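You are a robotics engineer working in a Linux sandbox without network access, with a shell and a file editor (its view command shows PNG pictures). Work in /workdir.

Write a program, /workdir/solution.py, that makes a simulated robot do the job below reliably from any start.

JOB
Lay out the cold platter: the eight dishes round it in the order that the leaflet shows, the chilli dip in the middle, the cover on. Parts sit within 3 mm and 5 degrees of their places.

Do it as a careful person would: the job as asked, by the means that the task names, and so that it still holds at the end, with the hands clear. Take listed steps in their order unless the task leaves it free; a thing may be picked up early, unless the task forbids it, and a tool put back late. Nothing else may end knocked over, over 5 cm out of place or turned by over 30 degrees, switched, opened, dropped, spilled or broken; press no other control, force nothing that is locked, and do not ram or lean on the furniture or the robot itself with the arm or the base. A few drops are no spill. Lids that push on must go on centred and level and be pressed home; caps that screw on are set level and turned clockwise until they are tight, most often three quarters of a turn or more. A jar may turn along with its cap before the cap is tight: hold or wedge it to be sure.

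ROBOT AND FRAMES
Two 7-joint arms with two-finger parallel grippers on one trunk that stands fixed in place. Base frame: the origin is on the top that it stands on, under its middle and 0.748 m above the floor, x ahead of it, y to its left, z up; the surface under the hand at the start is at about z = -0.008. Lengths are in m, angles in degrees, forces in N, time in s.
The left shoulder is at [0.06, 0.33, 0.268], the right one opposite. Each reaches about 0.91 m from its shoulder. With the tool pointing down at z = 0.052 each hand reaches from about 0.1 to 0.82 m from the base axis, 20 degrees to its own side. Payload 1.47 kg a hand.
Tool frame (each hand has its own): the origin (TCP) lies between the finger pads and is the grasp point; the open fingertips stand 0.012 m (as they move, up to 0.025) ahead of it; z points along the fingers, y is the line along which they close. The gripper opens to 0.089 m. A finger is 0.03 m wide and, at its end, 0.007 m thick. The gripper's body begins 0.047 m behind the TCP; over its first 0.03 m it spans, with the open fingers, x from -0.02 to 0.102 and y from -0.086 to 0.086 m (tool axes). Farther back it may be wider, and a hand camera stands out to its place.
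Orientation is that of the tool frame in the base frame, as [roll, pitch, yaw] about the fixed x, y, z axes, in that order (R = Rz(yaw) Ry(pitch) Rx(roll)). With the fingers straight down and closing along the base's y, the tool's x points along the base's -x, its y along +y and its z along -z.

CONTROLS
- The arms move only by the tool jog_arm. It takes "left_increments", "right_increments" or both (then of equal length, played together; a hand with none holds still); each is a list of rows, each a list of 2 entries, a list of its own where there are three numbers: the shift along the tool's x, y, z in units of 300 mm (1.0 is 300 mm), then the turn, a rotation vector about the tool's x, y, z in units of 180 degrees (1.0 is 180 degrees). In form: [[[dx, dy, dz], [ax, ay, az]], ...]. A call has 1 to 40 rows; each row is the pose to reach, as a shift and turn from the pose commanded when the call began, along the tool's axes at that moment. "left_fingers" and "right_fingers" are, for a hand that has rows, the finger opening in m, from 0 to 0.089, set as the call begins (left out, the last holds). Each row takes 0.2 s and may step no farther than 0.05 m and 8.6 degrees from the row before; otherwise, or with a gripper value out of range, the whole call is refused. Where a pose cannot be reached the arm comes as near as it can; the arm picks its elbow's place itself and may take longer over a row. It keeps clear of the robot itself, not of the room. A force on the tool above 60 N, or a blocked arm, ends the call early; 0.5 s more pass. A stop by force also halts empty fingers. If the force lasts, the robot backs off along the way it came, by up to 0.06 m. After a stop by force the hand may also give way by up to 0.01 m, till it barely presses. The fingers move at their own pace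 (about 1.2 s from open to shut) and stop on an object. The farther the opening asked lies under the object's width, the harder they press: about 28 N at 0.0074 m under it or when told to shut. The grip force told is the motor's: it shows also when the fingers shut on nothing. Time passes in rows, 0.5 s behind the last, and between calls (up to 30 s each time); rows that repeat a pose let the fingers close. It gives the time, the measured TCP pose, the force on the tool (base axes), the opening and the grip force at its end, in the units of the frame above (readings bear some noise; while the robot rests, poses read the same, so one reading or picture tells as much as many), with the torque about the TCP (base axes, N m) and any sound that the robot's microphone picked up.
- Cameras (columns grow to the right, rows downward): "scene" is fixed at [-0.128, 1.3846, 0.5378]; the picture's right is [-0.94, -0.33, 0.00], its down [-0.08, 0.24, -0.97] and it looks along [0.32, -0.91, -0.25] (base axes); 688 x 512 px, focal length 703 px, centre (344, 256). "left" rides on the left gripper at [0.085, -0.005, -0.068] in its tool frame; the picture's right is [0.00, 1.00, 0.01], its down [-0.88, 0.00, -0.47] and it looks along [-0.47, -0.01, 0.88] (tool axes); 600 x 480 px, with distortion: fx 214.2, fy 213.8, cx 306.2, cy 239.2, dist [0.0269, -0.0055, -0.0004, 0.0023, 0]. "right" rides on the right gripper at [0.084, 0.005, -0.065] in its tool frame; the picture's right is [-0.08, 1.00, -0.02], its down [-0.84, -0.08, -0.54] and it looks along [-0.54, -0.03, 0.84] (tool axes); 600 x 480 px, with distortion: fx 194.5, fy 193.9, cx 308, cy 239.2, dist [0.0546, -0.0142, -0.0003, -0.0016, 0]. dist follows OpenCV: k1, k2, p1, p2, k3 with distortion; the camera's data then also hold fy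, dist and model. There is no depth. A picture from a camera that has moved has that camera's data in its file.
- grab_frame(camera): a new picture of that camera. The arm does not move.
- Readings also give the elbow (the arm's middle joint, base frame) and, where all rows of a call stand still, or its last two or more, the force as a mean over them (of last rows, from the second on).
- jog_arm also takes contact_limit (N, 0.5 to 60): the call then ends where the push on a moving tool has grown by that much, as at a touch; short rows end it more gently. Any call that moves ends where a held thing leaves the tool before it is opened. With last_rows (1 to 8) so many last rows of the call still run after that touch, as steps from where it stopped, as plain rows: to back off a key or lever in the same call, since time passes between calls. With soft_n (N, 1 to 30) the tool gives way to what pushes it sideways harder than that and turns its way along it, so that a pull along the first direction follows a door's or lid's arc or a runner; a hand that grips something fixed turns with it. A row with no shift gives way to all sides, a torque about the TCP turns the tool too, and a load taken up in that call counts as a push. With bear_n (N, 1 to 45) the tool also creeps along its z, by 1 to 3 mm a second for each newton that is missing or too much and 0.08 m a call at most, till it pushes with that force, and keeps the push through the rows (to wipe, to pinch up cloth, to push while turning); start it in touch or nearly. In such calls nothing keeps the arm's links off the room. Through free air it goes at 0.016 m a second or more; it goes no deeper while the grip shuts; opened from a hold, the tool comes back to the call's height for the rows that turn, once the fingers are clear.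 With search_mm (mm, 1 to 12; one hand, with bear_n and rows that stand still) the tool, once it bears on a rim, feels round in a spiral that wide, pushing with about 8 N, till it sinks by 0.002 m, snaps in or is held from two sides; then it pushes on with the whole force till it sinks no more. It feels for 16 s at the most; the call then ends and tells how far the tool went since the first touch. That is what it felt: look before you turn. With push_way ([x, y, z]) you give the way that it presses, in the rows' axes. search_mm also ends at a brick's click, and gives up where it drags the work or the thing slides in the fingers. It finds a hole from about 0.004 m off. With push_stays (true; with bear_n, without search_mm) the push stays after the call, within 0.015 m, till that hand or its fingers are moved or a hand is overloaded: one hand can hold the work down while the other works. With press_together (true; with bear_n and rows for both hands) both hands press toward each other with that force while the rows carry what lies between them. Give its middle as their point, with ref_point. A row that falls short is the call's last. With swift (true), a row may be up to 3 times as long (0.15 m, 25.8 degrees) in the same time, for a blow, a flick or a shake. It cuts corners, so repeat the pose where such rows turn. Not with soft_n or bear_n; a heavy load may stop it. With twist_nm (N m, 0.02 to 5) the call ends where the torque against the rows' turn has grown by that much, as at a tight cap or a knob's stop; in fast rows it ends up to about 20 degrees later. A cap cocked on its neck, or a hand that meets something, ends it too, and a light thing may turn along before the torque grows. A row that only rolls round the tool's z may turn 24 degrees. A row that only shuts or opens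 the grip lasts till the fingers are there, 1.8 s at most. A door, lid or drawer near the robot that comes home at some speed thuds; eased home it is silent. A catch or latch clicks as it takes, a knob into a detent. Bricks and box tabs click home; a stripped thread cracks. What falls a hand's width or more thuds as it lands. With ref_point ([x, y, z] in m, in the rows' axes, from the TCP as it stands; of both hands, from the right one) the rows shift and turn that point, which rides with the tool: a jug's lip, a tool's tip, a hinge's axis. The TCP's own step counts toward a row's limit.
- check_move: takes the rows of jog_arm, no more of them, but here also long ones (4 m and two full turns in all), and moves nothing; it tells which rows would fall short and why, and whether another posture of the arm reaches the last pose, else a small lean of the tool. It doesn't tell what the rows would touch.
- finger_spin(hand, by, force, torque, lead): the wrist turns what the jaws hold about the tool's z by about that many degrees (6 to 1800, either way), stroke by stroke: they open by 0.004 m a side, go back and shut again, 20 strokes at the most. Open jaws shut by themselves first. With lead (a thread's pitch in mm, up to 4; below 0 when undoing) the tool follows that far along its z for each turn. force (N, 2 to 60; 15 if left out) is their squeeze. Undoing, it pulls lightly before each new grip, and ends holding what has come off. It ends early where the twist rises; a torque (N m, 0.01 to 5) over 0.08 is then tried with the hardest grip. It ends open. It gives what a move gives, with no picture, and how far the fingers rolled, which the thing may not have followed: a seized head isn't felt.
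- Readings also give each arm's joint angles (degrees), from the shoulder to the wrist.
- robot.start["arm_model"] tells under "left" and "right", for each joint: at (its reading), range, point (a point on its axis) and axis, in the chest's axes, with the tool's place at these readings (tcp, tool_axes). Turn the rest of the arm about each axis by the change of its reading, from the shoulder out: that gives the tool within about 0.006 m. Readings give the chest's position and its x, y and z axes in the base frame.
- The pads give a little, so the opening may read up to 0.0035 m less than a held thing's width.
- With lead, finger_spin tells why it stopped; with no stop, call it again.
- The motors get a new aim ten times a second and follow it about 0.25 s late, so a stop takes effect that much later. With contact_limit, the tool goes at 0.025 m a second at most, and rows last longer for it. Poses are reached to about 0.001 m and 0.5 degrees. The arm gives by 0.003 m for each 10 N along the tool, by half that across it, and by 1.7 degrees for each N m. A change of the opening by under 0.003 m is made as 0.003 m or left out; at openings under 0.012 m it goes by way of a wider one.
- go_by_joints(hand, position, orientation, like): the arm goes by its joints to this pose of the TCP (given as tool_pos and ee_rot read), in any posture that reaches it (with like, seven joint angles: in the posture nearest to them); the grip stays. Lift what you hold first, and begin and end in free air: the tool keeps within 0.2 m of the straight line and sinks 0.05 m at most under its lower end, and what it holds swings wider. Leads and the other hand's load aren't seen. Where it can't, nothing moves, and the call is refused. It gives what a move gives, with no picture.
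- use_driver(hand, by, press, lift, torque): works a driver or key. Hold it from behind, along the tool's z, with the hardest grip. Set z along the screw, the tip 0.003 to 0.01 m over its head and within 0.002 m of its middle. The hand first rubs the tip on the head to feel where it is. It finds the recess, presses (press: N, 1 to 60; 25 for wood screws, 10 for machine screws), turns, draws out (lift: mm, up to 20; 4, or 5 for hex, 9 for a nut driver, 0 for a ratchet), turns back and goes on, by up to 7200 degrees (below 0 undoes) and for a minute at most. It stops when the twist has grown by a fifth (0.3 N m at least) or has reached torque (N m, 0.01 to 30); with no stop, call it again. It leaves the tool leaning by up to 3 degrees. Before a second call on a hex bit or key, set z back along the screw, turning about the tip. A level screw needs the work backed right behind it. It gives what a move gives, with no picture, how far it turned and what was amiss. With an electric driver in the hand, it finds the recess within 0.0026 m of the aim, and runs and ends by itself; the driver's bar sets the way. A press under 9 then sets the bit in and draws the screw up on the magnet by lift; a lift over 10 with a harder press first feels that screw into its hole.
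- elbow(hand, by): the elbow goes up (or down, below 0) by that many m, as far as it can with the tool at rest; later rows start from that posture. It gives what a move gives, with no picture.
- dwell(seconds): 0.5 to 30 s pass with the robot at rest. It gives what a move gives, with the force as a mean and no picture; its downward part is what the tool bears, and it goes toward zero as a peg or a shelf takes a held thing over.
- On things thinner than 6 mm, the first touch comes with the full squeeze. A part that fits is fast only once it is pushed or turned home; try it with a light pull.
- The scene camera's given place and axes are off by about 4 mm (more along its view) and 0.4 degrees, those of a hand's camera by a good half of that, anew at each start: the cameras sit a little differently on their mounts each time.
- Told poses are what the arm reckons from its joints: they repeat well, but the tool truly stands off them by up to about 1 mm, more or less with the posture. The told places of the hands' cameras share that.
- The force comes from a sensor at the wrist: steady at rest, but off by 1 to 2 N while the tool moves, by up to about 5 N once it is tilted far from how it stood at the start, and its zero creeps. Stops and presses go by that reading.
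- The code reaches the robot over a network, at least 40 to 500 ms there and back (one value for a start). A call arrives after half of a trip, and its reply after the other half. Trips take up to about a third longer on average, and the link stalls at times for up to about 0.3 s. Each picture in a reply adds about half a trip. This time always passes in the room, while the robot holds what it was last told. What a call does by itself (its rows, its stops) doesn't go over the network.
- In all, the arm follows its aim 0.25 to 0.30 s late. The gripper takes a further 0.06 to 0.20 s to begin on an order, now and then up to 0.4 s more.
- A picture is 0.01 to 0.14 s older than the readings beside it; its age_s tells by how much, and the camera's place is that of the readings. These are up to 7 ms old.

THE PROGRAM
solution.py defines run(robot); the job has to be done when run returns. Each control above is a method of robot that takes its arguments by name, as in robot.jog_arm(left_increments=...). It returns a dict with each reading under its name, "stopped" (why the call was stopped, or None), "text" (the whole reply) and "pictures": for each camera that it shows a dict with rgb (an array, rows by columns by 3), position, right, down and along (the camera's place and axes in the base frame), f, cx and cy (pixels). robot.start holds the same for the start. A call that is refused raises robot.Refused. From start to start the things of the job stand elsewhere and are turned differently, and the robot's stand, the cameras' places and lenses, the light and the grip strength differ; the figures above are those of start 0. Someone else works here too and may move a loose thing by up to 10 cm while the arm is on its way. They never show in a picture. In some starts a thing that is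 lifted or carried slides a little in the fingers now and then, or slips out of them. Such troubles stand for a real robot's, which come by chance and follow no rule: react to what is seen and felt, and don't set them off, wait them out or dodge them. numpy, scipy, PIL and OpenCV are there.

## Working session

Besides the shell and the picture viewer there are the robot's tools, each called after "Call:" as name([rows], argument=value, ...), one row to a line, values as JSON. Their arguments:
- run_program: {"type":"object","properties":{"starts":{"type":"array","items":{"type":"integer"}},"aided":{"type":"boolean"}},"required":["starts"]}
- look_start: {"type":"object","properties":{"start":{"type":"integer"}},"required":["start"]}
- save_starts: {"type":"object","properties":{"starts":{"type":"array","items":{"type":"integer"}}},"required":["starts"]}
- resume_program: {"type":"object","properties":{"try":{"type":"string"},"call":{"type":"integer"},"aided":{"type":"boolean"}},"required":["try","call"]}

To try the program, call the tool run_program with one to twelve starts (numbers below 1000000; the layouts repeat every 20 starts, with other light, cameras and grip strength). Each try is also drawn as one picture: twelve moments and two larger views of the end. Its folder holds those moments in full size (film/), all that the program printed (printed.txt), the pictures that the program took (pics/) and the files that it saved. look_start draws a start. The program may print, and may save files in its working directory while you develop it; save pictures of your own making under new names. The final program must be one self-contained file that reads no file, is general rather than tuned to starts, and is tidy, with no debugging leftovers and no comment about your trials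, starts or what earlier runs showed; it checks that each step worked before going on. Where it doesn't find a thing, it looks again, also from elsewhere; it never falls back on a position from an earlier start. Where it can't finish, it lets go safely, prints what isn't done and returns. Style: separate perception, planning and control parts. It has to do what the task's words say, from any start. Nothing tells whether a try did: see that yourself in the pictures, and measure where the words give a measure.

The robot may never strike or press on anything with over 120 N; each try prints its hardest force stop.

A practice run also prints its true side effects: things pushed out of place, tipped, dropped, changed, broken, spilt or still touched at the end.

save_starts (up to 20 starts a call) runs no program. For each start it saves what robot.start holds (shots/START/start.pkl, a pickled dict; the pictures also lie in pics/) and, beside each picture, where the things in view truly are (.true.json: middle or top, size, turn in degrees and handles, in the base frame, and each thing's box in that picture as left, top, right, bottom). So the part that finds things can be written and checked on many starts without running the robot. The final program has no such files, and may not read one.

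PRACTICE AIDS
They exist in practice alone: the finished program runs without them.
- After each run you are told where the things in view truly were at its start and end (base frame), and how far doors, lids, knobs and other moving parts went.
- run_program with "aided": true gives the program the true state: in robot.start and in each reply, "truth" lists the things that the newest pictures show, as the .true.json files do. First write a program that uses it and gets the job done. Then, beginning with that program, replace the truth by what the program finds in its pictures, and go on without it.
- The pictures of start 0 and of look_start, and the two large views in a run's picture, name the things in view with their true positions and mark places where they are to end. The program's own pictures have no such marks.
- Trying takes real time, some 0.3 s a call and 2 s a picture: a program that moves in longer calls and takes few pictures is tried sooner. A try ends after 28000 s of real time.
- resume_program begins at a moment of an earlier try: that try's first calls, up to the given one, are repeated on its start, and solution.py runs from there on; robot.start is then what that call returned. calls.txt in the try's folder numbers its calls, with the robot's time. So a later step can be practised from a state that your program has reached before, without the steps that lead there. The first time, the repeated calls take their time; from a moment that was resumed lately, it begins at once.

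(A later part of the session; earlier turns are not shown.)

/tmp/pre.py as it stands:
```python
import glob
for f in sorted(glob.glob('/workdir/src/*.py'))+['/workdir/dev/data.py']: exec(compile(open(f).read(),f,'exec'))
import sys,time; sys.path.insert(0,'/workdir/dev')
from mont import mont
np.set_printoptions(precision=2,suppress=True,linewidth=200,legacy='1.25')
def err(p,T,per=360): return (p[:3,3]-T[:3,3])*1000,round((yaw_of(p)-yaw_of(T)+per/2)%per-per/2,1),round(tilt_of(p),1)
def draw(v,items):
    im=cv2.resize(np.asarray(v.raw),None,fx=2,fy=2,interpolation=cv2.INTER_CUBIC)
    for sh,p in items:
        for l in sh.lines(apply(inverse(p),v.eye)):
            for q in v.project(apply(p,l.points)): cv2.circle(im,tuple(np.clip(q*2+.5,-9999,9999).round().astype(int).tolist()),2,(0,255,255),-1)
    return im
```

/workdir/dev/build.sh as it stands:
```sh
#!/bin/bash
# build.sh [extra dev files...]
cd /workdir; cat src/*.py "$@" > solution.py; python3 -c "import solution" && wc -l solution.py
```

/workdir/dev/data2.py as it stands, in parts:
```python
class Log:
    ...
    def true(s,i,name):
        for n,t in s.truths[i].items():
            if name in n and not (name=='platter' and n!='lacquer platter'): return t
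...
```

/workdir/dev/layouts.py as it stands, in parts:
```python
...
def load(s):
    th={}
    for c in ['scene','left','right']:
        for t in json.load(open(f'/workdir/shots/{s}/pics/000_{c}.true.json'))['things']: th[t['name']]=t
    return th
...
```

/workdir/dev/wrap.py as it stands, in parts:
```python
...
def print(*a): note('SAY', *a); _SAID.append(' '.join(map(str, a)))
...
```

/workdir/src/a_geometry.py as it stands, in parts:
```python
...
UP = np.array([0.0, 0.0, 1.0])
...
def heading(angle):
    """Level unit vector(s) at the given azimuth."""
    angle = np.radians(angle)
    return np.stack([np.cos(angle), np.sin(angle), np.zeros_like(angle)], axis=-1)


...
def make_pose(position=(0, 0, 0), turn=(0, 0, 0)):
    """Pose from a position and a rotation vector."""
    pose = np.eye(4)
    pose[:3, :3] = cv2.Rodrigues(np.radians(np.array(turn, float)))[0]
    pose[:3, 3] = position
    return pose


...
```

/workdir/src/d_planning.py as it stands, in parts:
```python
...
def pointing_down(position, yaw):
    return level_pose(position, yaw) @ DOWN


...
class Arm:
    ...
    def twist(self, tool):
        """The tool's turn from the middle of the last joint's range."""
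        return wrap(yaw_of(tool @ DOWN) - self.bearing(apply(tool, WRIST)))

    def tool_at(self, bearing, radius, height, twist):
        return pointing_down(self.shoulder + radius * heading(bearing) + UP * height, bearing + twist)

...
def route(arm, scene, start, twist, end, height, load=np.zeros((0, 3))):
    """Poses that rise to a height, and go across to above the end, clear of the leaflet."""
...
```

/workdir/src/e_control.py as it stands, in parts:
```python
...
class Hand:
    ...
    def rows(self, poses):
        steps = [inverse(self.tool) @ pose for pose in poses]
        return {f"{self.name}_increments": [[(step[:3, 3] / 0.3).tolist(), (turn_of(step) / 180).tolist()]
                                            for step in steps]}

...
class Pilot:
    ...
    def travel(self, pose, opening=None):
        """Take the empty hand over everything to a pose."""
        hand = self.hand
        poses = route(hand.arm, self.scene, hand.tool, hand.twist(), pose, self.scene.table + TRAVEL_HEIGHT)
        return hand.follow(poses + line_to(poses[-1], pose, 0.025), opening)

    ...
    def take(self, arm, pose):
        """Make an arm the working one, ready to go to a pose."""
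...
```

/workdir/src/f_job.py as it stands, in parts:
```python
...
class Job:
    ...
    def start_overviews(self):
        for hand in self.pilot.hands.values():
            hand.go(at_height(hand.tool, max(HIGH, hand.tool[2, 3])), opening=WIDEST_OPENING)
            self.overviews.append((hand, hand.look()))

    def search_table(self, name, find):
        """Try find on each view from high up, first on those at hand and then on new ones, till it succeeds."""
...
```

```bash
cd /workdir && cat src/f_job.py; cat dev/wrap.py dev/tr.sh
```

```text
# =============================================================================
# The job
# =============================================================================

AREAS = np.array([(0.33, -0.15, 0), (0.33, -0.45, 0), (0.33, 0.2, 0), (0.33, 0.45, 0), (0.5, -0.2, 0), (0.5, 0.2, 0)])
HIGH = 0.34     # of a hand that clears the leaflet
TRIES = 12      # for each piece


class Job:
    def __init__(self, robot):
        self.scene = Scene()
        self.pilot = Pilot(robot, self.scene)
        self.overviews = []

    @property
    def hand(self):
        return self.pilot.hand

    # ----- Getting to know the table -----

    def start_overviews(self):
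        for hand in self.pilot.hands.values():
            hand.go(at_height(hand.tool, max(HIGH, hand.tool[2, 3])), opening=WIDEST_OPENING)
            self.overviews.append((hand, hand.look()))

    def search_table(self, name, find):
        """Try find on each view from high up, first on those at hand and then on new ones, till it succeeds."""
        def views():
            for hand, view in self.overviews[::-1]:
                view.correct(hand.correction)
                yield view
            for twist, area in itertools.product((110, -110), AREAS):
                arm = self.pilot.arm_for(area)
                self.overviews.append((self.pilot.hands[arm.arm], self.pilot.look_from(
                    arm, area + UP * (HIGH + 0.05), arm.bearing(area) + twist)))
                yield self.overviews[-1][1]

        if not any(find(view, self.scene.on_table(view.tool[:3, 3])) for view in views()):
            raise Setback(f"the {name} can't be found")

    def spot_leaflet(self, view, _):
        fit = find_leaflet(view, self.scene.table)
        if fit.score > LEAFLET_FIT:
            self.scene.leaflet.pose = fit.pose
        return fit.score > LEAFLET_FIT

    def spot_platter(self, view, below):
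        fit = find_bare_platter(view, below, 0.34)
        if fit.score > CLEAR_FIT:
            self.scene.platter.pose = fit.pose
        return fit.score > CLEAR_FIT

    def watch_platter(self, arm):
        """Views of the bare platter from all round, with its fit in each; None if it went out of sight."""
        views, fits = [], []
        for twist, height, aside in ((-120, 0.15, 0), (-60, 0.24, 0.07), (-60, 0.24, -0.07), (0, 0.15, 0),
                                     (120, 0.24, 0), (120, 0.15, 0)):
            centre = self.scene.on_table(self.scene.platter.middle())
            yaw = arm.bearing(centre) + twist
            views.append(self.pilot.look_from(arm, apply(level_pose(centre, yaw), (0.27 * height, aside, height)), yaw))
            fits.append(find_bare_platter(views[-1], centre, 0.13))
            if fits[-1].score < CLEAR_FIT:
                return None
            self.scene.platter.pose = fits[-1].pose
        return views, fits

    def calibrate_camera(self, hand, **known):
        """Find a camera's true place, and the platter's. Gives the views with their fits, and the platter's scale."""
        for _ in range(4):
            watched = self.watch_platter(hand.arm)
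            if not watched:
                self.overviews.clear()
                self.search_table("platter", self.spot_platter)
                continue
            correction, pose, scale, misfit = calibrate(*watched, **known)
            if misfit < 2.0:
                hand.correction, self.scene.platter.pose, self.scene.table = correction, pose, pose[2, 3]
                return watched, scale
        raise Setback(f"the {hand.name} camera's views of the platter don't agree")

    def touch_hub(self):
        """The table's height, from a light touch of the fingertips on the platter's hub."""
        scene, platter = self.scene, self.scene.platter

        def over_hub(arm, height):
            tips = scene.on_table(platter.middle(), platter.shape.hub_height + height)
            return pointing_down(tips + UP * tip_reach(platter.shape.hub_span), arm.bearing(tips) + 90)

        for _ in range(4):
            arm = min((hand.arm for hand in self.pilot.hands.values()),
                         key=lambda arm: arm.strain(over_hub(arm, 0)) + (arm != self.hand.arm))
            self.pilot.take(arm, over_hub(arm, 0))
            self.pilot.travel(over_hub(arm, 0.05), platter.shape.hub_span)
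            if not scene.track_platter([self.hand.look()]) or not self.hand.go(over_hub(arm, 0.025)):
                continue
            before = platter.pose
            touched = self.hand.feel_to(over_hub(arm, -0.025), 0.002)
            table = self.hand.tool[2, 3] - tip_reach(self.hand.opening) - platter.shape.hub_height
            self.hand.go(over_hub(arm, 0.05))
            if touched and scene.track_platter([self.hand.look()]) and level_distance(before, platter.pose) < 0.005:
                return table
        raise Setback("the platter's height can't be felt")

    def read_leaflet(self, overview, below):
        """Look closely at the leaflet, till two views of it agree on the order of the dishes."""
        scene, leaflet, orders = self.scene, self.scene.leaflet, []
        if not self.spot_leaflet(overview, below):
            return False
        for height, turn in ((0.26, 40), (0.2, 40), (0.23, 60), (0.3, 50), (0.26, -40)):
            front = yaw_of(leaflet.pose) - 90
            eye = leaflet.middle() + height * (UP + 0.7 * heading(front))
            view = self.pilot.look_from(self.pilot.arm_for(eye), eye, front + turn)
            if self.spot_leaflet(view, below):
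                scene.order = read_order(view, leaflet)
                if scene.order and scene.order in orders:
                    return True
                orders.append(scene.order)
        return False

    def take_stock(self, overview, below):
        """Look closely at dishes that an overview shows, till all eight are known."""
        scene = self.scene
        centre = scene.take_stock([overview], below)
        for height in (0.26, 0.22):
            if centre is None:
                break
            scene.dishes = []
            views = self.pilot.look_round(centre, height)
            centre = scene.take_stock(views, centre)
            if scene.dishes:
                scene.find_single(scene.pot, views, centre)
                return True
        return False

    def get_to_know(self):
        scene, hands = self.scene, self.pilot.hands
        self.start_overviews()
        self.search_table("leaflet", self.spot_leaflet)
        self.search_table("platter", self.spot_platter)
        watched, scale = self.calibrate_camera(hands["right"])
        scene.set_scale(scale)
        scene.table = self.touch_hub()
        hands["right"].correction = calibrate(*watched, table=scene.table, scale=scale)[0]
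        self.search_table("order on the leaflet", self.read_leaflet)
        print("Clockwise on the leaflet:", ", ".join(scene.order))
        self.search_table("cover", lambda view, below: scene.find_single(scene.cover, [view], below))
        self.calibrate_camera(hands["left"], table=scene.table, scale=scale)
        self.search_table("set of dishes", self.take_stock)
        if scene.pot.pose is None:
            self.search_table("dip", lambda view, below: scene.find_single(scene.pot, [view], below))
        for piece in scene.pieces():
            piece.home = piece.middle()
        assign_pockets(scene, self.pilot.arms)

    # ----- Moving one piece -----

    def feasible(self, moves):
        """The best of the moves that an arm can really follow, with that arm ready for it; or None."""
        scene = self.scene
        for move in sorted(moves, key=lambda move: move.cost + 0.5 * (move.arm != self.hand.arm))[:10]:
            start = move.piece.pose @ move.grip.tool
            end = (scene.platter.pose if move.seats else np.eye(4)) @ move.end @ move.grip.tool
            self.pilot.take(move.arm, start)
            there = route(move.arm, scene, self.hand.tool, self.hand.twist(), start, scene.table + TRAVEL_HEIGHT)
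            onward = route(move.arm, scene, start, move.arm.twist(start), end, end[2, 3] + 0.045)
            if self.hand.can_follow(there + [start] + onward + [end]):
                return move
        return None

    def choose_move(self, piece):
        """A move to the piece's seat; or else one that stands it, or what is in its way, on a free spot."""
        scene, arms = self.scene, self.pilot.arms
        move = self.feasible(seating_moves(scene, arms, piece, piece.seat, seating_grips(scene, piece)))
        if move:
            return move
        for other in [piece] + scene.neighbours(piece):
            spots = spots_near(scene, other)
            spots = scene.free_spots(other, self.pilot.look_round(spots.mean(axis=0), HIGH), spots)
            move = self.feasible(aside_moves(scene, arms, other, spots))
            if move:
                return move
        raise Setback("no hand can get at it")

    def pick(self, piece, grip):
        """Look at a piece from just above, grip it, and give its pose in the tool frame."""
        scene, hand, width = self.scene, self.hand, grip.hold.width
        if not self.pilot.travel(piece.pose @ grip.tool @ make_pose((0, 0, -0.05)), WIDEST_OPENING):
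            raise Setback("the arm didn't get to it")
        if abs(grip.pitch) <= 30:
            view = hand.look()
            if not scene.track(piece, [view], 0.008, 5):
                raise Setback("it isn't where it was")
            for other in scene.neighbours(piece):
                scene.track(other, [view])
        grip = best_grip(scene, piece, grip.hold, grip.pitch, obstacles_near(scene, piece))
        if not grip:
            piece.least_room += 0.001
            raise Setback("there is no room for the fingers")
        tool = piece.pose @ grip.tool @ make_pose((0, (grip.slack[0] - grip.slack[1]) / 2, 0))
        opening = width + grip.slack.sum()
        hand.set_fingers(opening)
        hand.go(tool @ make_pose((0, 0, -0.05 if grip.pitch else -0.03)))
        hand.feel_to(tool, 0.004)
        if not hand.is_at(tool):
            hand.withdraw(opening)
            piece.least_room += 0.001
            raise Setback("the fingers met something")
        hand.set_fingers(width - 0.012)
        if not -0.005 < hand.opening - width < 0.003:
            hand.withdraw(opening)
            raise Setback("the fingers didn't close on it properly")
        return inverse(grip.tool)

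    def line_up(self, piece, held, seat):
        """Bring a held piece to above its seat. Gives how it is held then, and the tool's pose that seats it."""
        scene, hand = self.scene, self.hand
        for _ in range(5):
            end = scene.platter.pose @ seat @ inverse(held)
            if not self.pilot.carry(piece, held, end):
                break
            view = hand.look()
            fit = fit_held(view, piece.shape, view.tool @ held)
            if fit.score > 0.35:
                held = inverse(view.tool) @ fit.pose
            blockers = [] if piece is scene.cover else [apply(view.tool @ held, piece.shape.body)]
            if not scene.track_platter([view], blockers):
                raise Setback("the platter isn't where it was")
            exact = scene.platter.pose @ seat @ inverse(held)
            if level_distance(exact, end) < 0.004:
                hand.go(at_height(exact, hand.tool[2, 3]))
                return held, exact
        raise Setback("it can't be lined up with its seat")

    def seat(self, piece, held, seat):
        """Lower a held piece into its seat; where it is held up early or meets nothing, line it up anew."""
        for _ in range(3):
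            held, end = self.line_up(piece, held, seat)
            if self.hand.feel_to(shifted(end, -0.006 * UP)) and self.hand.tool[2, 3] < end[2, 3] + 0.0035:
                return
        raise Setback("it doesn't sink into its seat")

    def set_down(self, piece, held, end):
        if not (self.pilot.carry(piece, held, end) and self.hand.feel_to(shifted(end, -0.008 * UP))):
            raise Setback("it can't be set down there")

    def put_back(self, piece, held, origin):
        """Take a held piece back toward where it was, and lower it till it stands."""
        self.pilot.carry(piece, held, origin)
        gap = apply(self.hand.tool @ held, piece.shape.body)[:, 2].min() - self.scene.table
        self.hand.feel_to(shifted(self.hand.tool, -(gap + 0.008) * UP))

    def make(self, move):
        """Carry a move out. Whatever happens, the hand ends empty and clear."""
        piece, hand = move.piece, self.hand
        piece.seated = False
        held = self.pick(piece, move.grip)
        origin = hand.tool
        try:
            if move.seats:
                self.seat(piece, held, move.end)
            else:
                self.set_down(piece, held, move.end @ inverse(held))
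        except Setback as setback:
            if not isinstance(setback, Slip):
                self.put_back(piece, held, origin)
            raise
        finally:
            piece.pose = hand.tool @ held
            hand.withdraw(move.grip.hold.width + 0.008)
        if move.seats:
            piece.pose = self.scene.platter.pose @ move.end
            views = [hand.look()]
            piece.seated = self.scene.track_platter(views) and self.scene.confirm(piece, views)

    # ----- Checking -----

    def search_round(self, thing, find):
        """Try find on views from three sides: of where a thing should be, then of the rest of the work area."""
        scene = self.scene
        tray = np.mean([dish.home for dish in scene.dishes], axis=0)
        places = [(thing.middle(), 0.07), (thing.middle(), 0.12)]
        places += [(centre, 0.1) for centre in np.linspace(tray, scene.cover.home, 5)]
        if not any(find(self.pilot.look_round(centre, aside=aside), centre) for centre, aside in places):
            raise Setback(f"the {thing.name} can't be found")

    def find_again(self, piece):
        self.search_round(piece, lambda views, centre: self.scene.find_again(piece, views, centre))

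    def review(self):
        """Look the whole platter over, and find whatever has left its seat."""
        scene, doubtful = self.scene, []

        def inspect(views, _):
            found = scene.track_platter(views)
            if found:
                doubtful.extend(piece for piece in scene.pieces() if piece.seated and not scene.confirm(piece, views))
            return found

        self.search_round(scene.platter, inspect)
        for piece in doubtful:
            self.find_again(piece)

    def lay_out(self):
        scene = self.scene
        tries = dict.fromkeys(scene.pieces(), 0)
        while piece := next((piece for piece in scene.pieces() if not piece.seated), None):
            tries[piece] += 1
            if tries[piece] > TRIES:
                raise Setback(f"the {piece.name} won't go into its place")
            try:
                move = self.choose_move(piece)
                piece = move.piece
                self.make(move)
            except Setback as setback:
                print(f"The {piece.name}: {setback}; looking again.")
            if not piece.seated:
                self.find_again(piece)
            if not piece.seated or piece in (scene.dishes[-1], scene.pot):
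                self.review()


def run(robot):
    job = Job(robot)
    try:
        job.get_to_know()
        job.lay_out()
        print("The platter is laid out and covered.")
    except Setback as setback:
        left = [piece.name for piece in job.scene.pieces() if not piece.seated]
        print(f"Stopped: {setback}. Not in place: {', '.join(left if job.scene.dishes else ['the dishes'] + left)}.")
    with contextlib.suppress(Setback):
        job.pilot.park()


# ---------------- development harness (not part of the final program) ----------------
import pickle, time, traceback, sys, builtins
np.set_printoptions(precision=3, suppress=True, linewidth=200, legacy='1.25')
_LOG = []
_real_print = print
def note(*a): _LOG.append(f'[{_R.clock:6.1f} #{_R.n}] ' + ' '.join(str(x) for x in a))
_SAID = []
def print(*a): note('SAY', *a); _SAID.append(' '.join(map(str, a)))
class _Rec:
    def __init__(s, robot):
        s.robot = robot; s.Refused = robot.Refused; s.log = [('start', {}, robot.start)]; s.T = {}; s.clock = 0; s.n = 0
        s.start = s.strip(robot.start); s.T0 = dict(s.T); s.hook = None
    def strip(s, r):
        for t in r.get('truth') or []: s.T[t['name']] = t
        s.clock = r.get('clock', s.clock)
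        return {k: v for k, v in r.items() if k != 'truth'}
    def __getattr__(s, name):
        def call(**kw):
            s.n += 1
            try: r = getattr(s.robot, name)(**kw)
            except s.Refused as e:
                s.log.append((name, kw, {'refused': str(e)})); note('REFUSED', name, e); raise
            s.log.append((name, kw, r)); o = s.strip(r)
            t = r['text']
            for key in ('fall short', 'out of reach', 'sound', 'microphone', 'blocked'):
                if key in t: note(name, t[max(0, t.index(key) - 20):][:260].replace('\n', ' '))
            if r.get('stopped') and 'as was asked' not in r['stopped']: note('STOP', r['stopped'][:150])
            if name == 'go_by_joints': note('swing', kw['hand'], np.round(r[kw['hand'] + '_joint angles']))
            return o
        return call
def _true(name):
    for n, t in _R.T.items():
        if name in n and not (name == 'platter' and n != 'lacquer platter'): return t
def _show(x):
    if isinstance(x, Fit): return f'Fit({x.score:.2f},{x.good_views()},{_show(x.pose)})'
    if isinstance(x, Thing):
        t = _true(x.name)
        return f'{x.name}:{_show(x.pose)}' + (f" true{t['centre']} {t['yaw']} t{t['tilt']}" if t else '')
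    if isinstance(x, Move): return f'Move({x.piece.name},{x.arm.name},seats={x.seats},cost={x.cost:.1f},{_show(x.grip)})'
    if isinstance(x, Grip): return f'Grip({yaw_of(x.hold.frame):.0f},p{x.pitch},{x.slack * 1000},{x.cost:.1f})'
    if isinstance(x, np.ndarray) and x.shape == (4, 4): return f'<{(x[:3, 3] * 1000).round(1)} y{yaw_of(x if x[2, 2] > -.5 else x @ DOWN):.1f} t{tilt_of(x):.1f}>'
    if isinstance(x, (list, tuple)): return '[' + ', '.join(_show(y) for y in x[:10]) + ']'
    if isinstance(x, (View, Shape, Scene, Job, Hand, Pilot)): return type(x).__name__[0]
    if isinstance(x, float): return f'{x:.4f}'
    return str(x)
def _trace(owner, name, args=True):
    f = owner[name] if isinstance(owner, dict) else getattr(owner, name)
    def g(*a, **k):
        t = time.process_time(); r = f(*a, **k)
        note(name, _show([x for x in a if isinstance(x, Thing)]), '->', _show(r) if args else '', f'{time.process_time() - t:.1f}s')
        return r
    if isinstance(owner, dict): owner[name] = g
    else: setattr(owner, name, g)
for _n in ('find_leaflet', 'find_bare_platter', 'calibrate', 'find_standing', 'find_tipped', 'fit_held', 'read_order', 'assign_pockets'): _trace(globals(), _n)
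for _n in ('touch_hub', 'choose_move', 'pick', 'line_up', 'seat'): _trace(Job, _n)
for _n in ('find_again',): _trace(Scene, _n)
_fp = fit_pose
def fit_pose(*a, **k):
    f = _fp(*a, **k); who = sys._getframe(1)
    if who.f_code.co_name in ('track', 'track_platter') and (f.score < .56 or who.f_locals.get('shift', 0) > .005):
        note(who.f_code.co_name, _show(who.f_locals.get('piece')), '->', _show(f))
    return f
_feel = Hand.feel_to
def _feel2(s, pose, *a):
    r = _feel(s, pose, *a); note('feel', r, ((s.tool - pose)[:3, 3] * 1000).round(1), np.round(s.joints)); return r
Hand.feel_to = _feel2
_in = Scene.in_seat
def _in2(s, p):
    r = _in(s, p)
    if r != p.seated or (not r and level_distance(p.pose, s.platter.pose) < .1): note('in_seat', p.name, r, _show(inverse(s.platter.pose @ p.seat) @ p.pose))
    return r
Scene.in_seat = _in2
_nf = name_foods
def name_foods(c):
    g = colour_gaps(c, FOODS.values()); r, k = linear_sum_assignment(g); alt = []
    for i in r:
        h = g.copy(); h[i, k[i]] = 99; alt.append(h[linear_sum_assignment(h)].sum())
    note('name_foods mean %.3f margin %.3f' % (g[r, k].mean(), min(alt) - g[r, k].sum()), k, np.round(np.array(c,float), 2).tolist()); return _nf(c)
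def _verdict():
    P = _true('platter')
    if not P: return 'unaided'
    S = P['size'][0]; c = np.array(P['centre']); worst = [0, 0, 0]; slots = []
    for k, n in enumerate(list(FOODS) + ['chilli', 'cover']):
        t = _true(n); d = np.array(t['centre']) - c; a = P['yaw'] + 45 * round((azimuth(d) - P['yaw']) / 45)
        e = np.hypot(*(d - (k < 8) * .321 * S * heading(a))[:2]) * 1000
        worst = np.maximum(worst, [e, max(t['tilt'], abs(wrap(t['yaw'] + 90 - a)) * (k < 8)), abs(t['foot_top_z'][0] - P['foot_top_z'][0] - .0373 * S) * 1000])
        if k < 8: slots.append(round(a + 45 * k) % 360)
    return ('OK' if worst[0] < 3 and worst[1] < 5 and worst[2] < 2.5 and len(set(slots)) == 1 else 'FAIL') + f' {worst.round(1)}'
_run = run
def run(robot):
    global _R
    _R = _Rec(robot); t = time.process_time()
    try: _run(_R)
    except Exception:
        note(traceback.format_exc()); _real_print(traceback.format_exc()[-600:])
    v = f'{_verdict()} clock {_R.clock:.0f} calls {_R.n} cpu {time.process_time() - t:.0f}'
    note('VERDICT', v); _real_print(v, '|'.join(s.replace('; looking again.', '').replace('The ', '')[:90] for s in _SAID if not s.startswith('Clockwise'))[-500:])
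    open('trace.txt', 'w').write('\n'.join(_LOG) + '\n')
    for _, _, r in _R.log:
        for p in (r.get('pictures') or {}).values(): p['rgb'] = cv2.imencode('.png', np.asarray(p['rgb'], np.uint8))[1]
    pickle.dump(_R.log, open('log.pkl', 'wb'))
#!/bin/bash
# tr.sh start from to [width]
d=$(ls -d /workdir/runs/*_start$1 | tail -1)
grep -vE "find_bare|swing|line_up|\] seat " $d/trace.txt | awk -F'#' -v A=${2:-0} -v B=${3:-9999} '{split($2,a,"]"); if (a[1]+0>=A && a[1]+0<=B) print}' | sed -E 's/^\[ *[0-9.]+ //; s/ +/ /g' | cut -c1-${4:-200}
```

```bash
cd /workdir && sed -i 's/self.pilot.hands\[arm.arm\]/self.pilot.hands[arm.name]/' src/f_job.py && grep -n "arm\.arm\|stance" src/*.py; dev/tr.sh 112 0 9999 220 | grep -v "find_standing\|fit_held\|feel" | head -70; cat dev/pre.py; ls runs runs/010_start112
```

```text
src/a_geometry.py:88:def level_distance(a, b):
src/c2_find.py:112:            known = any(level_distance(guess.pose, fit.pose) < 0.02 and fit.score > 0.65 for fit in fits)
src/c3_scene.py:102:        gaps = {other: level_distance(other.pose, piece.pose) - other.shape.radius - piece.shape.radius
src/c3_scene.py:168:        gaps += [[min(level_distance(fit.pose, dish.pose), 0.05) + 0.2 * (1 - fit.score) for dish in self.dishes]
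src/c3_scene.py:179:        if level_distance(make_pose(centre), self.platter.pose) < 0.25:
src/d_planning.py:249:                    way = level_distance(end, piece.pose) / 0.2 + arm.strain(end @ grip.tool) + abs(tilt) / 10
src/f_job.py:101:            if touched and scene.track_platter([self.hand.look()]) and level_distance(before, platter.pose) < 0.005:
src/f_job.py:230:            if level_distance(exact, end) < 0.004:
src/f_job.py:265:            if not isinstance(setback, Slip):
#4] find_leaflet [] -> Fit(0.50,1,<[ 553.7 -519. -8.8] y-98.4 t0.0>) 1.0s
#21] calibrate [] -> [<[-2.7 -0.1 -4.5] y0.0 t0.3>, <[ 304.7 -284.4 -3.5] y18.7 t0.0>, 1.0229, 0.9349] 0.1s
#27] track_platter None -> Fit(0.09,1,<[ 305.2 -285.1 -2.9] y19.1 t0.0>)
#27] track_platter None -> Fit(0.23,1,<[ 308.8 -379.6 -3.9] y19.8 t0.0>)
#33] touch_hub [] -> -0.0067 0.4s
#33] calibrate [] -> [<[-2.7 -1.8 -1.8] y0.1 t0.3>, <[ 304.7 -284.4 -6.7] y18.7 t0.0>, 1.0229, 0.9367] 0.1s
#33] find_leaflet [] -> Fit(0.50,1,<[ 552.6 -519.9 -7.6] y-98.5 t0.0>) 0.9s
#35] find_leaflet [] -> Fit(0.47,1,<[ 553.4 -520.5 -8.7] y-98.5 t0.0>) 0.9s
#35] name_foods mean 0.045 margin 0.063 [0 1 2 3 4 5 6 7] [[0.4, 0.19, 0.17], [0.26, 0.39, 0.16], [0.74, 0.71, 0.62], [0.76, 0.41, 0.18], [0.41, 0.38, 0.35], [0.42, 0.35, 0.16], [0.47, 0.31, 0.2], [0.38, 0.21, 0.38]]
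#35] read_order [leaflet:<[ 553.4 -520.5 -8.7] y-98.5 t0.0> true[0.552, -0.521, 0.127] -98.0 t0] -> [roast pork, cucumber, tofu, carrot, black fungus, pickled radish, peanut, red cabbage] 0.0s
#37] find_leaflet [] -> Fit(0.51,1,<[ 553.7 -521.3 -9.7] y-98.7 t0.0>) 0.9s
#37] name_foods mean 0.040 margin 0.068 [0 1 2 3 4 5 6 7] [[0.41, 0.21, 0.18], [0.29, 0.44, 0.18], [0.78, 0.76, 0.67], [0.83, 0.45, 0.21], [0.44, 0.41, 0.38], [0.42, 0.35, 0.16], [0.5, 0.33, 0.21], [0.4, 0.23, 0.39]]
#37] read_order [leaflet:<[ 553.7 -521.3 -9.7] y-98.7 t0.0> true[0.552, -0.521, 0.127] -98.0 t0] -> [roast pork, cucumber, tofu, carrot, black fungus, pickled radish, peanut, red cabbage] 0.0s
#37] SAY Clockwise on the leaflet: roast pork, cucumber, tofu, carrot, black fungus, pickled radish, peanut, red cabbage
#54] calibrate [] -> [<[0.1 3.5 1.8] y-0.0 t0.3>, <[ 303.5 -372.7 -6.7] y19.8 t0.0>, 1.0229, 0.8944] 0.1s
#63] name_foods mean 0.012 margin 0.078 [6 3 4 7 1 0 5 2] [[0.63, 0.29, 0.07], [1.13, 0.57, 0.26], [0.26, 0.21, 0.17], [0.47, 0.11, 0.49], [0.23, 0.53, 0.14], [0.96, 0.12, 0.07], [1.19, 1.0, 0.12], [1.1, 1.08, 1.0]]
#71] name_foods mean 0.013 margin 0.074 [0 6 4 3 1 5 7 2] [[0.75, 0.14, 0.1], [0.59, 0.31, 0.12], [0.23, 0.19, 0.17], [1.03, 0.52, 0.29], [0.25, 0.52, 0.15], [1.04, 0.84, 0.23], [0.43, 0.16, 0.47], [0.96, 0.92, 0.83]]
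#71] assign_pockets [] -> None 0.1s
#72] choose_move [roast pork:<[454.5 124.4 -4.5] y-117.7 t0.3> true[0.455, 0.125, 0.013] -118.0 t0] -> Move(roast pork,right,seats=True,cost=1.3,Grip(180,p0,[6. 6.],0.0)) 0.0s
#74] track roast pork:<[454.5 124.4 -4.5] y-117.7 t0.3> true[0.455, 0.125, 0.013] -118.0 t0 -> Fit(0.89,1,<[455.1 123.8 -4.5] y-117.9 t0.1>)
#78] pick [roast pork:<[455.1 123.8 -4.5] y-117.9 t0.1> true[0.455, 0.125, 0.013] -118.0 t0] -> <[-0. -0. 36.7] y180.0 t180.0> 0.1s
#86] in_seat roast pork True <[ 0.4 -0.1 -1.6] y0.0 t0.6>
#87] choose_move [cucumber:<[265.8 -65.3 -3.1] y-130.3 t0.5> true[0.266, -0.065, 0.013] -130.0 t0] -> Move(cucumber,right,seats=True,cost=0.2,Grip(180,p0,[6. 6.],0.0)) 0.0s
#89] track cucumber:<[265.8 -65.3 -3.1] y-130.3 t0.5> true[0.266, -0.065, 0.013] -130.0 t0 -> Fit(0.88,1,<[265.9 -66. -3.2] y-130.3 t0.3>)
#93] pick [cucumber:<[265.9 -66. -3.2] y-130.3 t0.3> true[0.267, -0.066, 0.013] -130.0 t0] -> <[-0. -0. 36.7] y180.0 t180.0> 0.1s
#101] in_seat cucumber True <[ 0.3 -0.2 -1.1] y-0.1 t0.2>
#102] choose_move [tofu:<[375. 110.5 -4.5] y-61.1 t1.5> true[0.376, 0.112, 0.013] -60.0 t0] -> Move(tofu,right,seats=True,cost=0.2,Grip(180,p0,[6. 6.],0.1)) 0.0s
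#104] track tofu:<[375. 110.5 -4.5] y-61.1 t1.5> true[0.376, 0.112, 0.013] -60.0 t0 -> Fit(0.79,1,<[376.3 110.8 -4.7] y-60.1 t0.1>)
#108] pick [tofu:<[376.3 110.8 -4.7] y-60.1 t0.1> true[0.376, 0.112, 0.013] -60.0 t0] -> <[-0. -0. 36.7] y180.0 t180.0> 0.1s
#116] in_seat tofu True <[-0.2 0.3 -1.1] y-0.5 t0.6>
#117] choose_move [carrot:<[274.9 55.4 -3.6] y-33.9 t0.4> true[0.275, 0.056, 0.013] -34.0 t0] -> Move(carrot,right,seats=True,cost=0.6,Grip(180,p0,[3.56 6. ],0.5)) 0.0s
#119] track carrot:<[274.9 55.4 -3.6] y-33.9 t0.4> true[0.275, 0.056, 0.013] -34.0 t0 -> Fit(0.86,1,<[275.4 54.9 -4. ] y-33.9 t0.3>)
#123] pick [carrot:<[275.4 54.9 -4. ] y-33.9 t0.3> true[0.275, 0.055, 0.013] -34.0 t0] -> <[-0. -0. 36.7] y180.0 t180.0> 0.1s
#131] in_seat carrot True <[ 0.4 0. -0.2] y0.1 t0.2>
#132] choose_move [black fungus:<[441.2 -4.1 -4. ] y169.1 t0.9> true[0.442, -0.003, 0.013] 169.0 t0] -> Move(black fungus,right,seats=True,cost=1.3,Grip(180,p0,[5.585 6. ],1.3)) 0.0s
#134] track black fungus:<[441.2 -4.1 -4. ] y169.1 t0.9> true[0.442, -0.003, 0.013] 169.0 t0 -> Fit(0.90,1,<[441.7 -4.2 -4.1] y169.2 t0.2>)
#138] pick [black fungus:<[441.7 -4.2 -4.1] y169.2 t0.2> true[0.442, -0.002, 0.013] 169.0 t0] -> <[-0. -0. 41.7] y180.0 t180.0> 0.1s
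#146] in_seat black fungus True <[ 0.5 -0. -1. ] y-0.4 t0.6>
#147] choose_move [pickled radish:<[443.6 -82.5 -3.7] y-134.0 t0.2> true[0.445, -0.08, 0.013] -134.0 t0] -> Move(pickled radish,right,seats=True,cost=3.2,Grip(180,p0,[6. 6.],0.0)) 0.0s
#149] track pickled radish:<[443.6 -82.5 -3.7] y-134.0 t0.2> true[0.445, -0.08, 0.013] -134.0 t0 -> Fit(0.90,1,<[443.8 -81.3 -4.3] y-133.8 t0.1>)
#153] pick [pickled radish:<[443.8 -81.3 -4.3] y-133.8 t0.1> true[0.444, -0.08, 0.013] -134.0 t0] -> <[-0. -0. 36.7] y180.0 t180.0> 0.1s
#161] in_seat pickled radish True <[ 0.5 -0.4 0.2] y-0.4 t0.1>
#178] choose_move [peanut:<[349.7 -55.5 -4.1] y-30.0 t0.2> true[0.351, -0.055, 0.013] -30.0 t0] -> Move(chilli dip,right,seats=False,cost=0.6,Grip(30,p0,[6. 6.],0.0)) 1.1s
#180] track chilli dip:<[372.6 22.8 -2.8] y0.0 t0.4> true[0.373, 0.024, 0.017] 55.0 t0 -> Fit(0.80,1,<[372.8 23.1 -2.5] y0.0 t0.1>)
#184] pick [chilli dip:<[372.8 23.1 -2.5] y0.0 t0.1> true[0.373, 0.024, 0.017] 55.0 t0] -> <[ 0. -0. 41.5] y30.0 t180.0> 0.1s
#195] find_again [chilli dip:<[277. 5.7 -2.6] y0.0 t0.3> true[0.278, 0.006, 0.017] 100.0 t0] -> True 2.1s
#209] SAY The peanut: no hand can get at it; looking again.
#216] find_again [peanut:<[349.9 -55.5 -3.3] y-29.9 t0.5> true[0.351, -0.055, 0.013] -30.0 t0] -> True 2.3s
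#228] SAY The peanut: no hand can get at it; looking again.
#234] find_again [peanut:<[350. -55.5 -3.6] y-29.9 t0.5> true[0.351, -0.055, 0.013] -30.0 t0] -> True 2.4s
#248] SAY The peanut: no hand can get at it; looking again.
#255] find_again [peanut:<[350.2 -55.3 -3.5] y-29.9 t0.1> true[0.351, -0.055, 0.013] -30.0 t0] -> True 2.3s
#267] SAY The peanut: no hand can get at it; looking again.
#273] find_again [peanut:<[350. -55.6 -3.5] y-29.9 t0.5> true[0.351, -0.055, 0.013] -30.0 t0] -> True 2.5s
#287] SAY The peanut: no hand can get at it; looking again.
#294] find_again [peanut:<[349.9 -55.5 -3.5] y-29.9 t0.5> true[0.351, -0.055, 0.013] -30.0 t0] -> True 2.5s
#306] SAY The peanut: no hand can get at it; looking again.
#312] find_again [peanut:<[350. -55.1 -3.2] y-29.9 t0.2> true[0.351, -0.055, 0.013] -30.0 t0] -> True 2.5s
#326] SAY The peanut: no hand can get at it; looking again.
#333] find_again [peanut:<[350.1 -55.4 -3.5] y-29.9 t0.3> true[0.351, -0.055, 0.013] -30.0 t0] -> True 2.3s
#345] SAY The peanut: no hand can get at it; looking again.
#351] find_again [peanut:<[350.2 -55.3 -3.4] y-29.9 t0.1> true[0.351, -0.055, 0.013] -30.0 t0] -> True 2.7s
#365] SAY The peanut: no hand can get at it; looking again.
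#372] find_again [peanut:<[350.2 -55.3 -3.4] y-30.0 t0.2> true[0.351, -0.055, 0.013] -30.0 t0] -> True 2.2s
#384] SAY The peanut: no hand can get at it; looking again.
#390] find_again [peanut:<[350. -55.3 -3.6] y-29.9 t0.5> true[0.351, -0.055, 0.013] -30.0 t0] -> True 2.5s
#404] SAY The peanut: no hand can get at it; looking again.
#411] find_again [peanut:<[350.2 -55.4 -3.7] y-29.9 t0.3> true[0.351, -0.055, 0.013] -30.0 t0] -> True 2.2s
#417] SAY Stopped: the peanut won't go into its place. Not in place: peanut, red cabbage, chilli dip, cover.
#419] VERDICT FAIL [439.3 6. 8.6] clock 793 calls 419 cpu 62
import glob
for f in sorted(glob.glob('/workdir/src/*.py'))+['/workdir/dev/data.py','/workdir/dev/data2.py']: exec(compile(open(f).read(),f,'exec'))
import sys,time; sys.path.insert(0,'/workdir/dev')
from mont import mont
np.set_printoptions(precision=2,suppress=True,linewidth=200,legacy='1.25')
def err(p,T,per=360): return (p[:3,3]-T[:3,3])*1000,round((yaw_of(p)-yaw_of(T)+per/2)%per-per/2,1),round(tilt_of(p),1)
def draw(v,items):
    im=cv2.resize(np.asarray(v.raw),None,fx=2,fy=2,interpolation=cv2.INTER_CUBIC)
    for sh,p in items:
        for l in sh.lines(apply(inverse(p),v.eye)):
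            for q in v.project(apply(p,l.points)): cv2.circle(im,tuple(np.clip(q*2+.5,-9999,9999).round().astype(int).tolist()),2,(0,255,255),-1)
    return im
runs:
002_start7
003_start7
004_start7
005_start0
005_start12
005_start18
005_start2
005_start4
005_start5
005_start6
005_start9
007_start16
008_start7
009_start100
009_start101
009_start102
009_start103
009_start104
009_start105
010_start102
010_start104
010_start106
010_start108
010_start109
010_start110
010_start111
010_start112

runs/010_start112:
calls.txt
film
film.png
log.pkl
pics
printed.txt
solution.py
trace.txt
```

View /workdir/runs/010_start112/film.png

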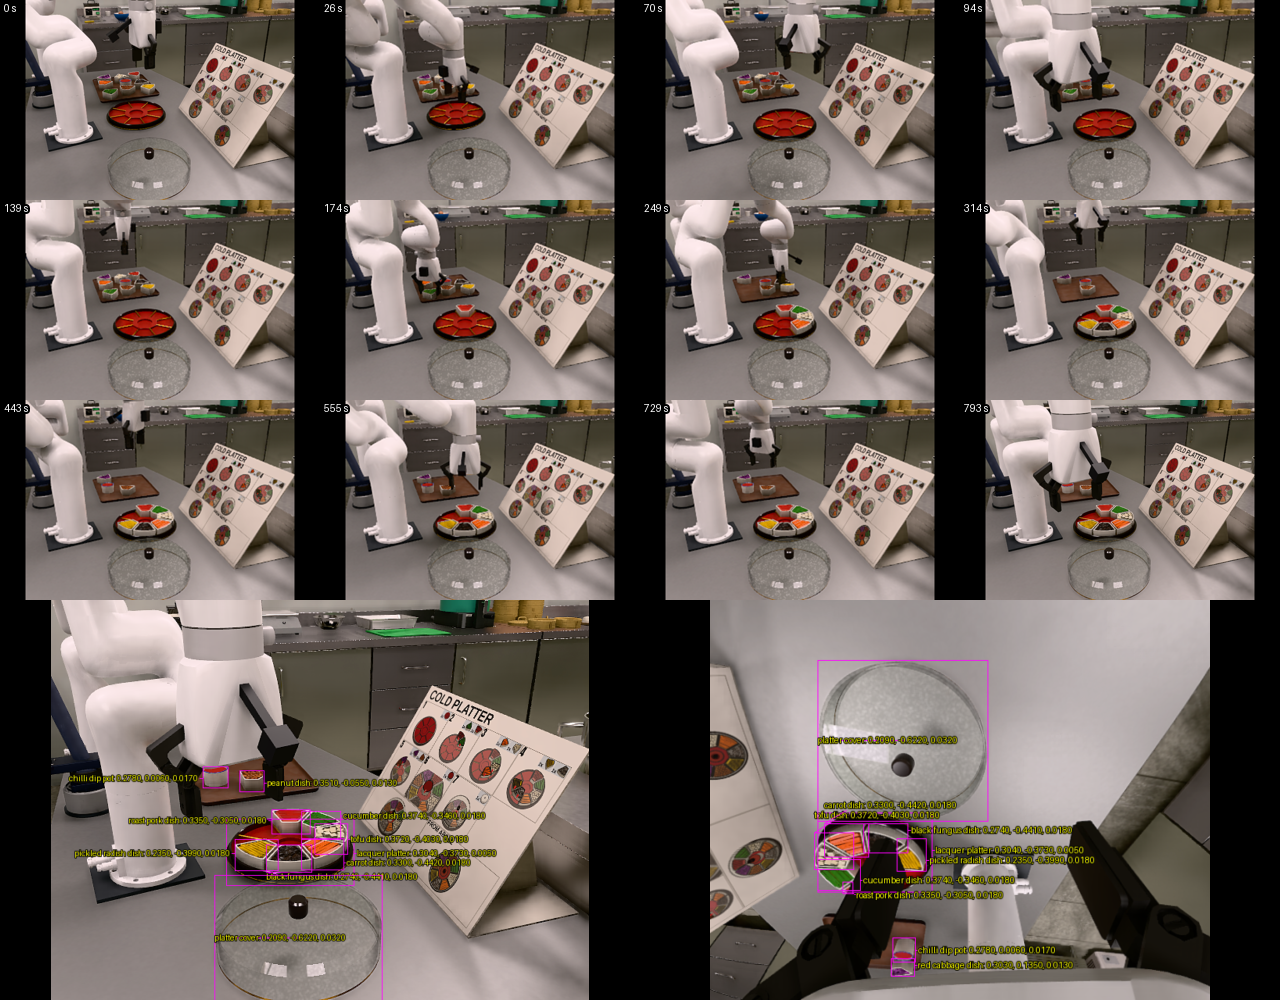

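```bash
cd /workdir && cat dev/data.py dev/data2.py; ls dev; python3 - <<'E'
import pickle,json
s=pickle.load(open('shots/0/start.pkl','rb'))
print(json.dumps(s['arm_model']['right']))
import glob
for i in range(20):
    T={}
    for f in glob.glob(f'shots/{i}/pics/*.true.json')+glob.glob(f'shots/{i}/*.true.json'):
        j=json.load(open(f)); j=j['things'] if isinstance(j,dict) and 'things' in j else j
        for t in j: T[t['name']]=t
    print(i,{k[:14]:T[k]['centre'][:2] for k in T if any(w in k for w in ('platter','cover','leaf','tray'))})
E
```

```text
import pickle,glob
def things(r): return {x['name']:x for x in r['truth']}
def truth_pose(t): return level_pose([t['centre'][0],t['centre'][1],(t['centre'][2]+sum(t['foot_top_z']))/3-t['size'][2]/2],t['yaw'])
def tool_of(r,h):
    T=make_pose(r[h+'_tool_pos']); T[:3,:3]=Rotation.from_euler('xyz',r[h+'_ee_rot'],degrees=True).as_matrix(); return T
class Run:
    def __init__(s,d):
        s.log=pickle.load(open(d+'/log.pkl','rb')); st=s.log[0][1]; s.name=d.split('_')[-1]
        s.mount={h:inverse(tool_of(st,h))@View.camera_pose(st['pictures'][h]) for h in ('left','right')}
        s.corr={h:np.eye(4) for h in s.mount}
        T=things(st); s.scale=(T['lacquer platter']['size'][0]/.225+T['platter cover']['size'][0]/.2202)/2
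        t=T['lacquer platter']; s.table=(t['centre'][2]+sum(t['foot_top_z']))/3-.01*s.scale
        try: s.corr,s.scale,s.table=pickle.load(open(d+'/cal.pkl','rb'))
        except FileNotFoundError: pass
    def views(s,tag,hand=None):
        out=[]
        for t,r in s.log:
            if t==tag:
                h,p=list(r['pictures'].items())[0]
                if hand in (None,h):
                    v=View(p,s.mount[h],r[h+'_gripper_width'],s.corr[h]); v.truth=things(r); v.hand=h; v.raw=p['rgb']; out.append(v)
        return out
RUNS=sorted(glob.glob('/workdir/runs/005_*'))
class Log:
    def __init__(s,d):
        if isinstance(d,int): d=sorted(glob.glob(f'/workdir/runs/*_start{d}'))[-1]
        s.dir=d; s.name=d.split('/')[-1]
        s.log=pickle.load(open(d+'/log.pkl','rb')); st=s.log[0][2]
        s.mount={h:inverse(tool_of(st,h))@View.camera_pose(st['pictures'][h]) for h in ('left','right')}
        s.corr={h:np.eye(4) for h in s.mount}
        s.truths=[]; T={}
        for n,k,r in s.log:
            T=dict(T); T.update({t['name']:t for t in r.get('truth') or []}); s.truths.append(T)
        s.scale=1; s.table=-.006
        if T:
            s.scale=(T['lacquer platter']['size'][0]/.225+T['platter cover']['size'][0]/.2202)/2
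            t=T['lacquer platter']; s.table=(t['centre'][2]+sum(t['foot_top_z']))/3-.01*s.scale
        s.frames=[i for i,(n,k,r) in enumerate(s.log) if n=='grab_frame']
        try: s.corr,s.scale,s.table=pickle.load(open(d+'/cal.pkl','rb'))
        except FileNotFoundError: pass
    def true(s,i,name):
        for n,t in s.truths[i].items():
            if name in n and not (name=='platter' and n!='lacquer platter'): return t
    def view(s,i,corr=True):
        r=s.log[i][2]; h,p=list(r['pictures'].items())[0]; p=dict(p); p['rgb']=cv2.imdecode(p['rgb'],1)
        v=View(p,s.mount[h],next(q[2][h+'_gripper_width'] for q in s.log[i::-1] if h+'_gripper_width' in q[2]),s.corr[h] if corr else np.eye(4)); v.hand=h; v.raw=p['rgb']; v.i=i; v.truth=s.truths[i]; return v
    def brief(s,a,b):
        for i in range(a,b):
            n,k,r=s.log[i]
            h=k.get('hand') or k.get('camera') or ('left' if 'left_increments' in k else 'right')
            if 'refused' in r: print(i,n,'refused',r['refused']); continue
            if h+'_tool_pos' not in r: print(i,n,r['text'][:150]); continue
            print(i,n,h,len(k.get(h+'_increments',[])),r[h+'_tool_pos'],r[h+'_ee_rot'],r[h+'_gripper_width'],r[h+'_wrist_force'],np.round(r[h+'_joint angles']),(r['stopped'] or '')[:80])
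base.py
build.sh
cam.py
collect.py
data.py
data2.py
ed.py
layouts.py
mkcal.py
mont.py
pre.py
shapes0.py
t_held.py
tr.sh
wrap.py
{"at": [-82.32, -15.68, 16.27, 123.07, 4.56, 72.09, 111.96], "range": [[-175.0, 175.0], [-116.0, 118.0], [-175.0, 175.0], [-3.0, 181.0], [-175.0, 175.0], [-95.0, 178.0], [-175.0, 175.0]], "point": [[0.06, -0.33, 0.0], [0.06, -0.33, 0.0], [0.0494, -0.2515, 0.2821], [0.0705, -0.2976, 0.2958], [0.207, -0.6196, 0.2637], [0.207, -0.6196, 0.2637], [0.2354, -0.69, 0.1667]], "axis": [[0.0, 0.0, 1.0], [0.991, 0.1337, 0.0], [-0.0361, 0.2678, 0.9628], [0.9153, 0.3957, -0.0757], [0.3559, -0.8823, -0.308], [0.9274, 0.3742, -0.0001], [-0.0002, 0.0004, -1.0]], "slides": [false, false, false, false, false, false, false], "tcp": [0.2354, -0.69, 0.0169], "tool_axes": [[-1.0, -0.0002, 0.0002], [-0.0002, 1.0, 0.0004], [-0.0002, 0.0004, -1.0]]}
0 {'lacquer platte': [0.315, -0.247], 'platter cover': [0.243, -0.542], 'brown tray': [0.357, 0.042], 'cold platter l': [0.52, -0.56]}
1 {'lacquer platte': [0.346, -0.018], 'platter cover': [0.274, -0.303], 'brown tray': [0.417, 0.263], 'cold platter l': [0.583, -0.313]}
2 {'lacquer platte': [0.344, -0.104], 'platter cover': [0.392, -0.476], 'brown tray': [0.361, 0.227], 'cold platter l': [0.654, -0.396]}
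3 {'lacquer platte': [0.271, -0.062], 'platter cover': [0.291, -0.34], 'brown tray': [0.314, 0.234], 'cold platter l': [0.579, -0.36], 'blue tray': [0.326, 0.391]}
4 {'lacquer platte': [0.371, -0.09], 'platter cover': [0.27, -0.428], 'brown tray': [0.411, 0.249], 'cold platter l': [0.581, -0.357]}
5 {'lacquer platte': [0.245, -0.08], 'platter cover': [0.256, -0.417], 'cold platter l': [0.525, -0.333], 'brown tray': [0.29, 0.285]}
6 {'lacquer platte': [0.379, -0.168], 'platter cover': [0.421, -0.511], 'brown tray': [0.311, 0.222], 'cold platter l': [0.631, -0.171]}
7 {'lacquer platte': [0.3, -0.055], 'platter cover': [0.287, -0.377], 'brown tray': [0.392, 0.275], 'cold platter l': [0.614, -0.278]}
8 {'lacquer platte': [0.362, -0.182], 'platter cover': [0.393, -0.515], 'brown tray': [0.301, 0.131], 'cold platter l': [0.67, -0.349]}
9 {'lacquer platte': [0.331, -0.172], 'platter cover': [0.232, -0.448], 'brown tray': [0.358, 0.15], 'cold platter l': [0.564, -0.424]}
10 {'lacquer platte': [0.31, -0.1], 'platter cover': [0.298, -0.424], 'brown tray': [0.325, 0.247], 'cold platter l': [0.57, -0.413]}
11 {'lacquer platte': [0.327, 0.004], 'platter cover': [0.332, -0.304], 'cold platter l': [0.613, -0.105], 'brown tray': [0.322, 0.304]}
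12 {'lacquer platte': [0.305, -0.284], 'platter cover': [0.209, -0.622], 'brown tray': [0.364, 0.025], 'cold platter l': [0.552, -0.521]}
13 {'lacquer platte': [0.371, -0.123], 'platter cover': [0.342, -0.47], 'cold platter l': [0.662, -0.275], 'brown tray': [0.324, 0.198]}
14 {'lacquer platte': [0.309, -0.053], 'platter cover': [0.286, -0.376], 'brown tray': [0.388, 0.309], 'cold platter l': [0.566, -0.316]}
15 {'lacquer platte': [0.34, -0.081], 'platter cover': [0.326, -0.423]}
16 {'lacquer platte': [0.332, -0.229], 'platter cover': [0.23, -0.555], 'cold platter l': [0.604, -0.399], 'brown tray': [0.352, 0.126]}
17 {'lacquer platte': [0.32, -0.052], 'platter cover': [0.283, -0.403], 'brown tray': [0.389, 0.247], 'cold platter l': [0.588, -0.38]}
18 {'lacquer platte': [0.372, -0.18], 'platter cover': [0.549, -0.511], 'brown tray': [0.218, 0.129], 'cold platter l': [0.736, -0.189]}
19 {'lacquer platte': [0.36, -0.068], 'platter cover': [0.259, -0.416], 'brown tray': [0.433, 0.256], 'cold platter l': [0.592, -0.36]}
```

```bash
cd /workdir && cat > dev/reach.py <<'E'

def run(robot):
    job = Job(robot); P = job.pilot; job.scene.table = -0.007
    out = []
    job.start_overviews()
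    job.search_table("leaflet", job.spot_leaflet)
    L, R = P.arms
    def test(arm, tool):
        h = P.hand
        there = route(arm, job.scene, h.tool, h.twist(), tool, 0.09)
        poses = there + [tool]
        fewer = poses[::-(len(poses) // 40 + 1)][::-1]
        t = robot.check_move(**h.rows(fewer))["text"]
        if "fall short" not in t: return '.'
        out.append('   ' + t[:400].replace('\n', ' '))
        return 'X'
    def tool_of(d, b, dy, side, pitch):
        return pointing_down(R.shoulder + d * heading(b) + UP * 0.038, b + dy + side * 90) @ make_pose(turn=(0, pitch, 0))
    res = []
    P.take(R, tool_of(.3, 30, 0, 1, 0))
    for side in (1, -1):
        P.travel(R.tool_at(45, .35, .125, side * 60))
        for pitch in (0, -15, 15):
            for dy in (-22, 0, 22):
                res.append(f'R side {side} pitch {pitch} dy {dy}: ' + ' '.join(''.join(test(R, tool_of(d, b, dy, side, pitch)) for d in (.13, .145, .16, .17, .18, .19)) for b in (0, 30)))
    P.take(L, tool_of(.3, 30, 0, 1, 0))
    for side in (1, -1):
        for pitch in (0, -15, 15):
            for dy in (-22, 22):
                res.append(f'L side {side} pitch {pitch} dy {dy}: ' + ' '.join(''.join(test(L, tool_of(d, b, dy, side, pitch)) for d in (.13, .145, .16, .175, .19)) for b in (-20, 0, 20, 45)) + f' twist {L.twist(tool_of(.16, 0, dy, side, pitch)):.0f}')
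    open('reach.txt', 'w').write('\n'.join(res + out))
E
dev/build.sh dev/reach.py
```

```text
1714 solution.py
```

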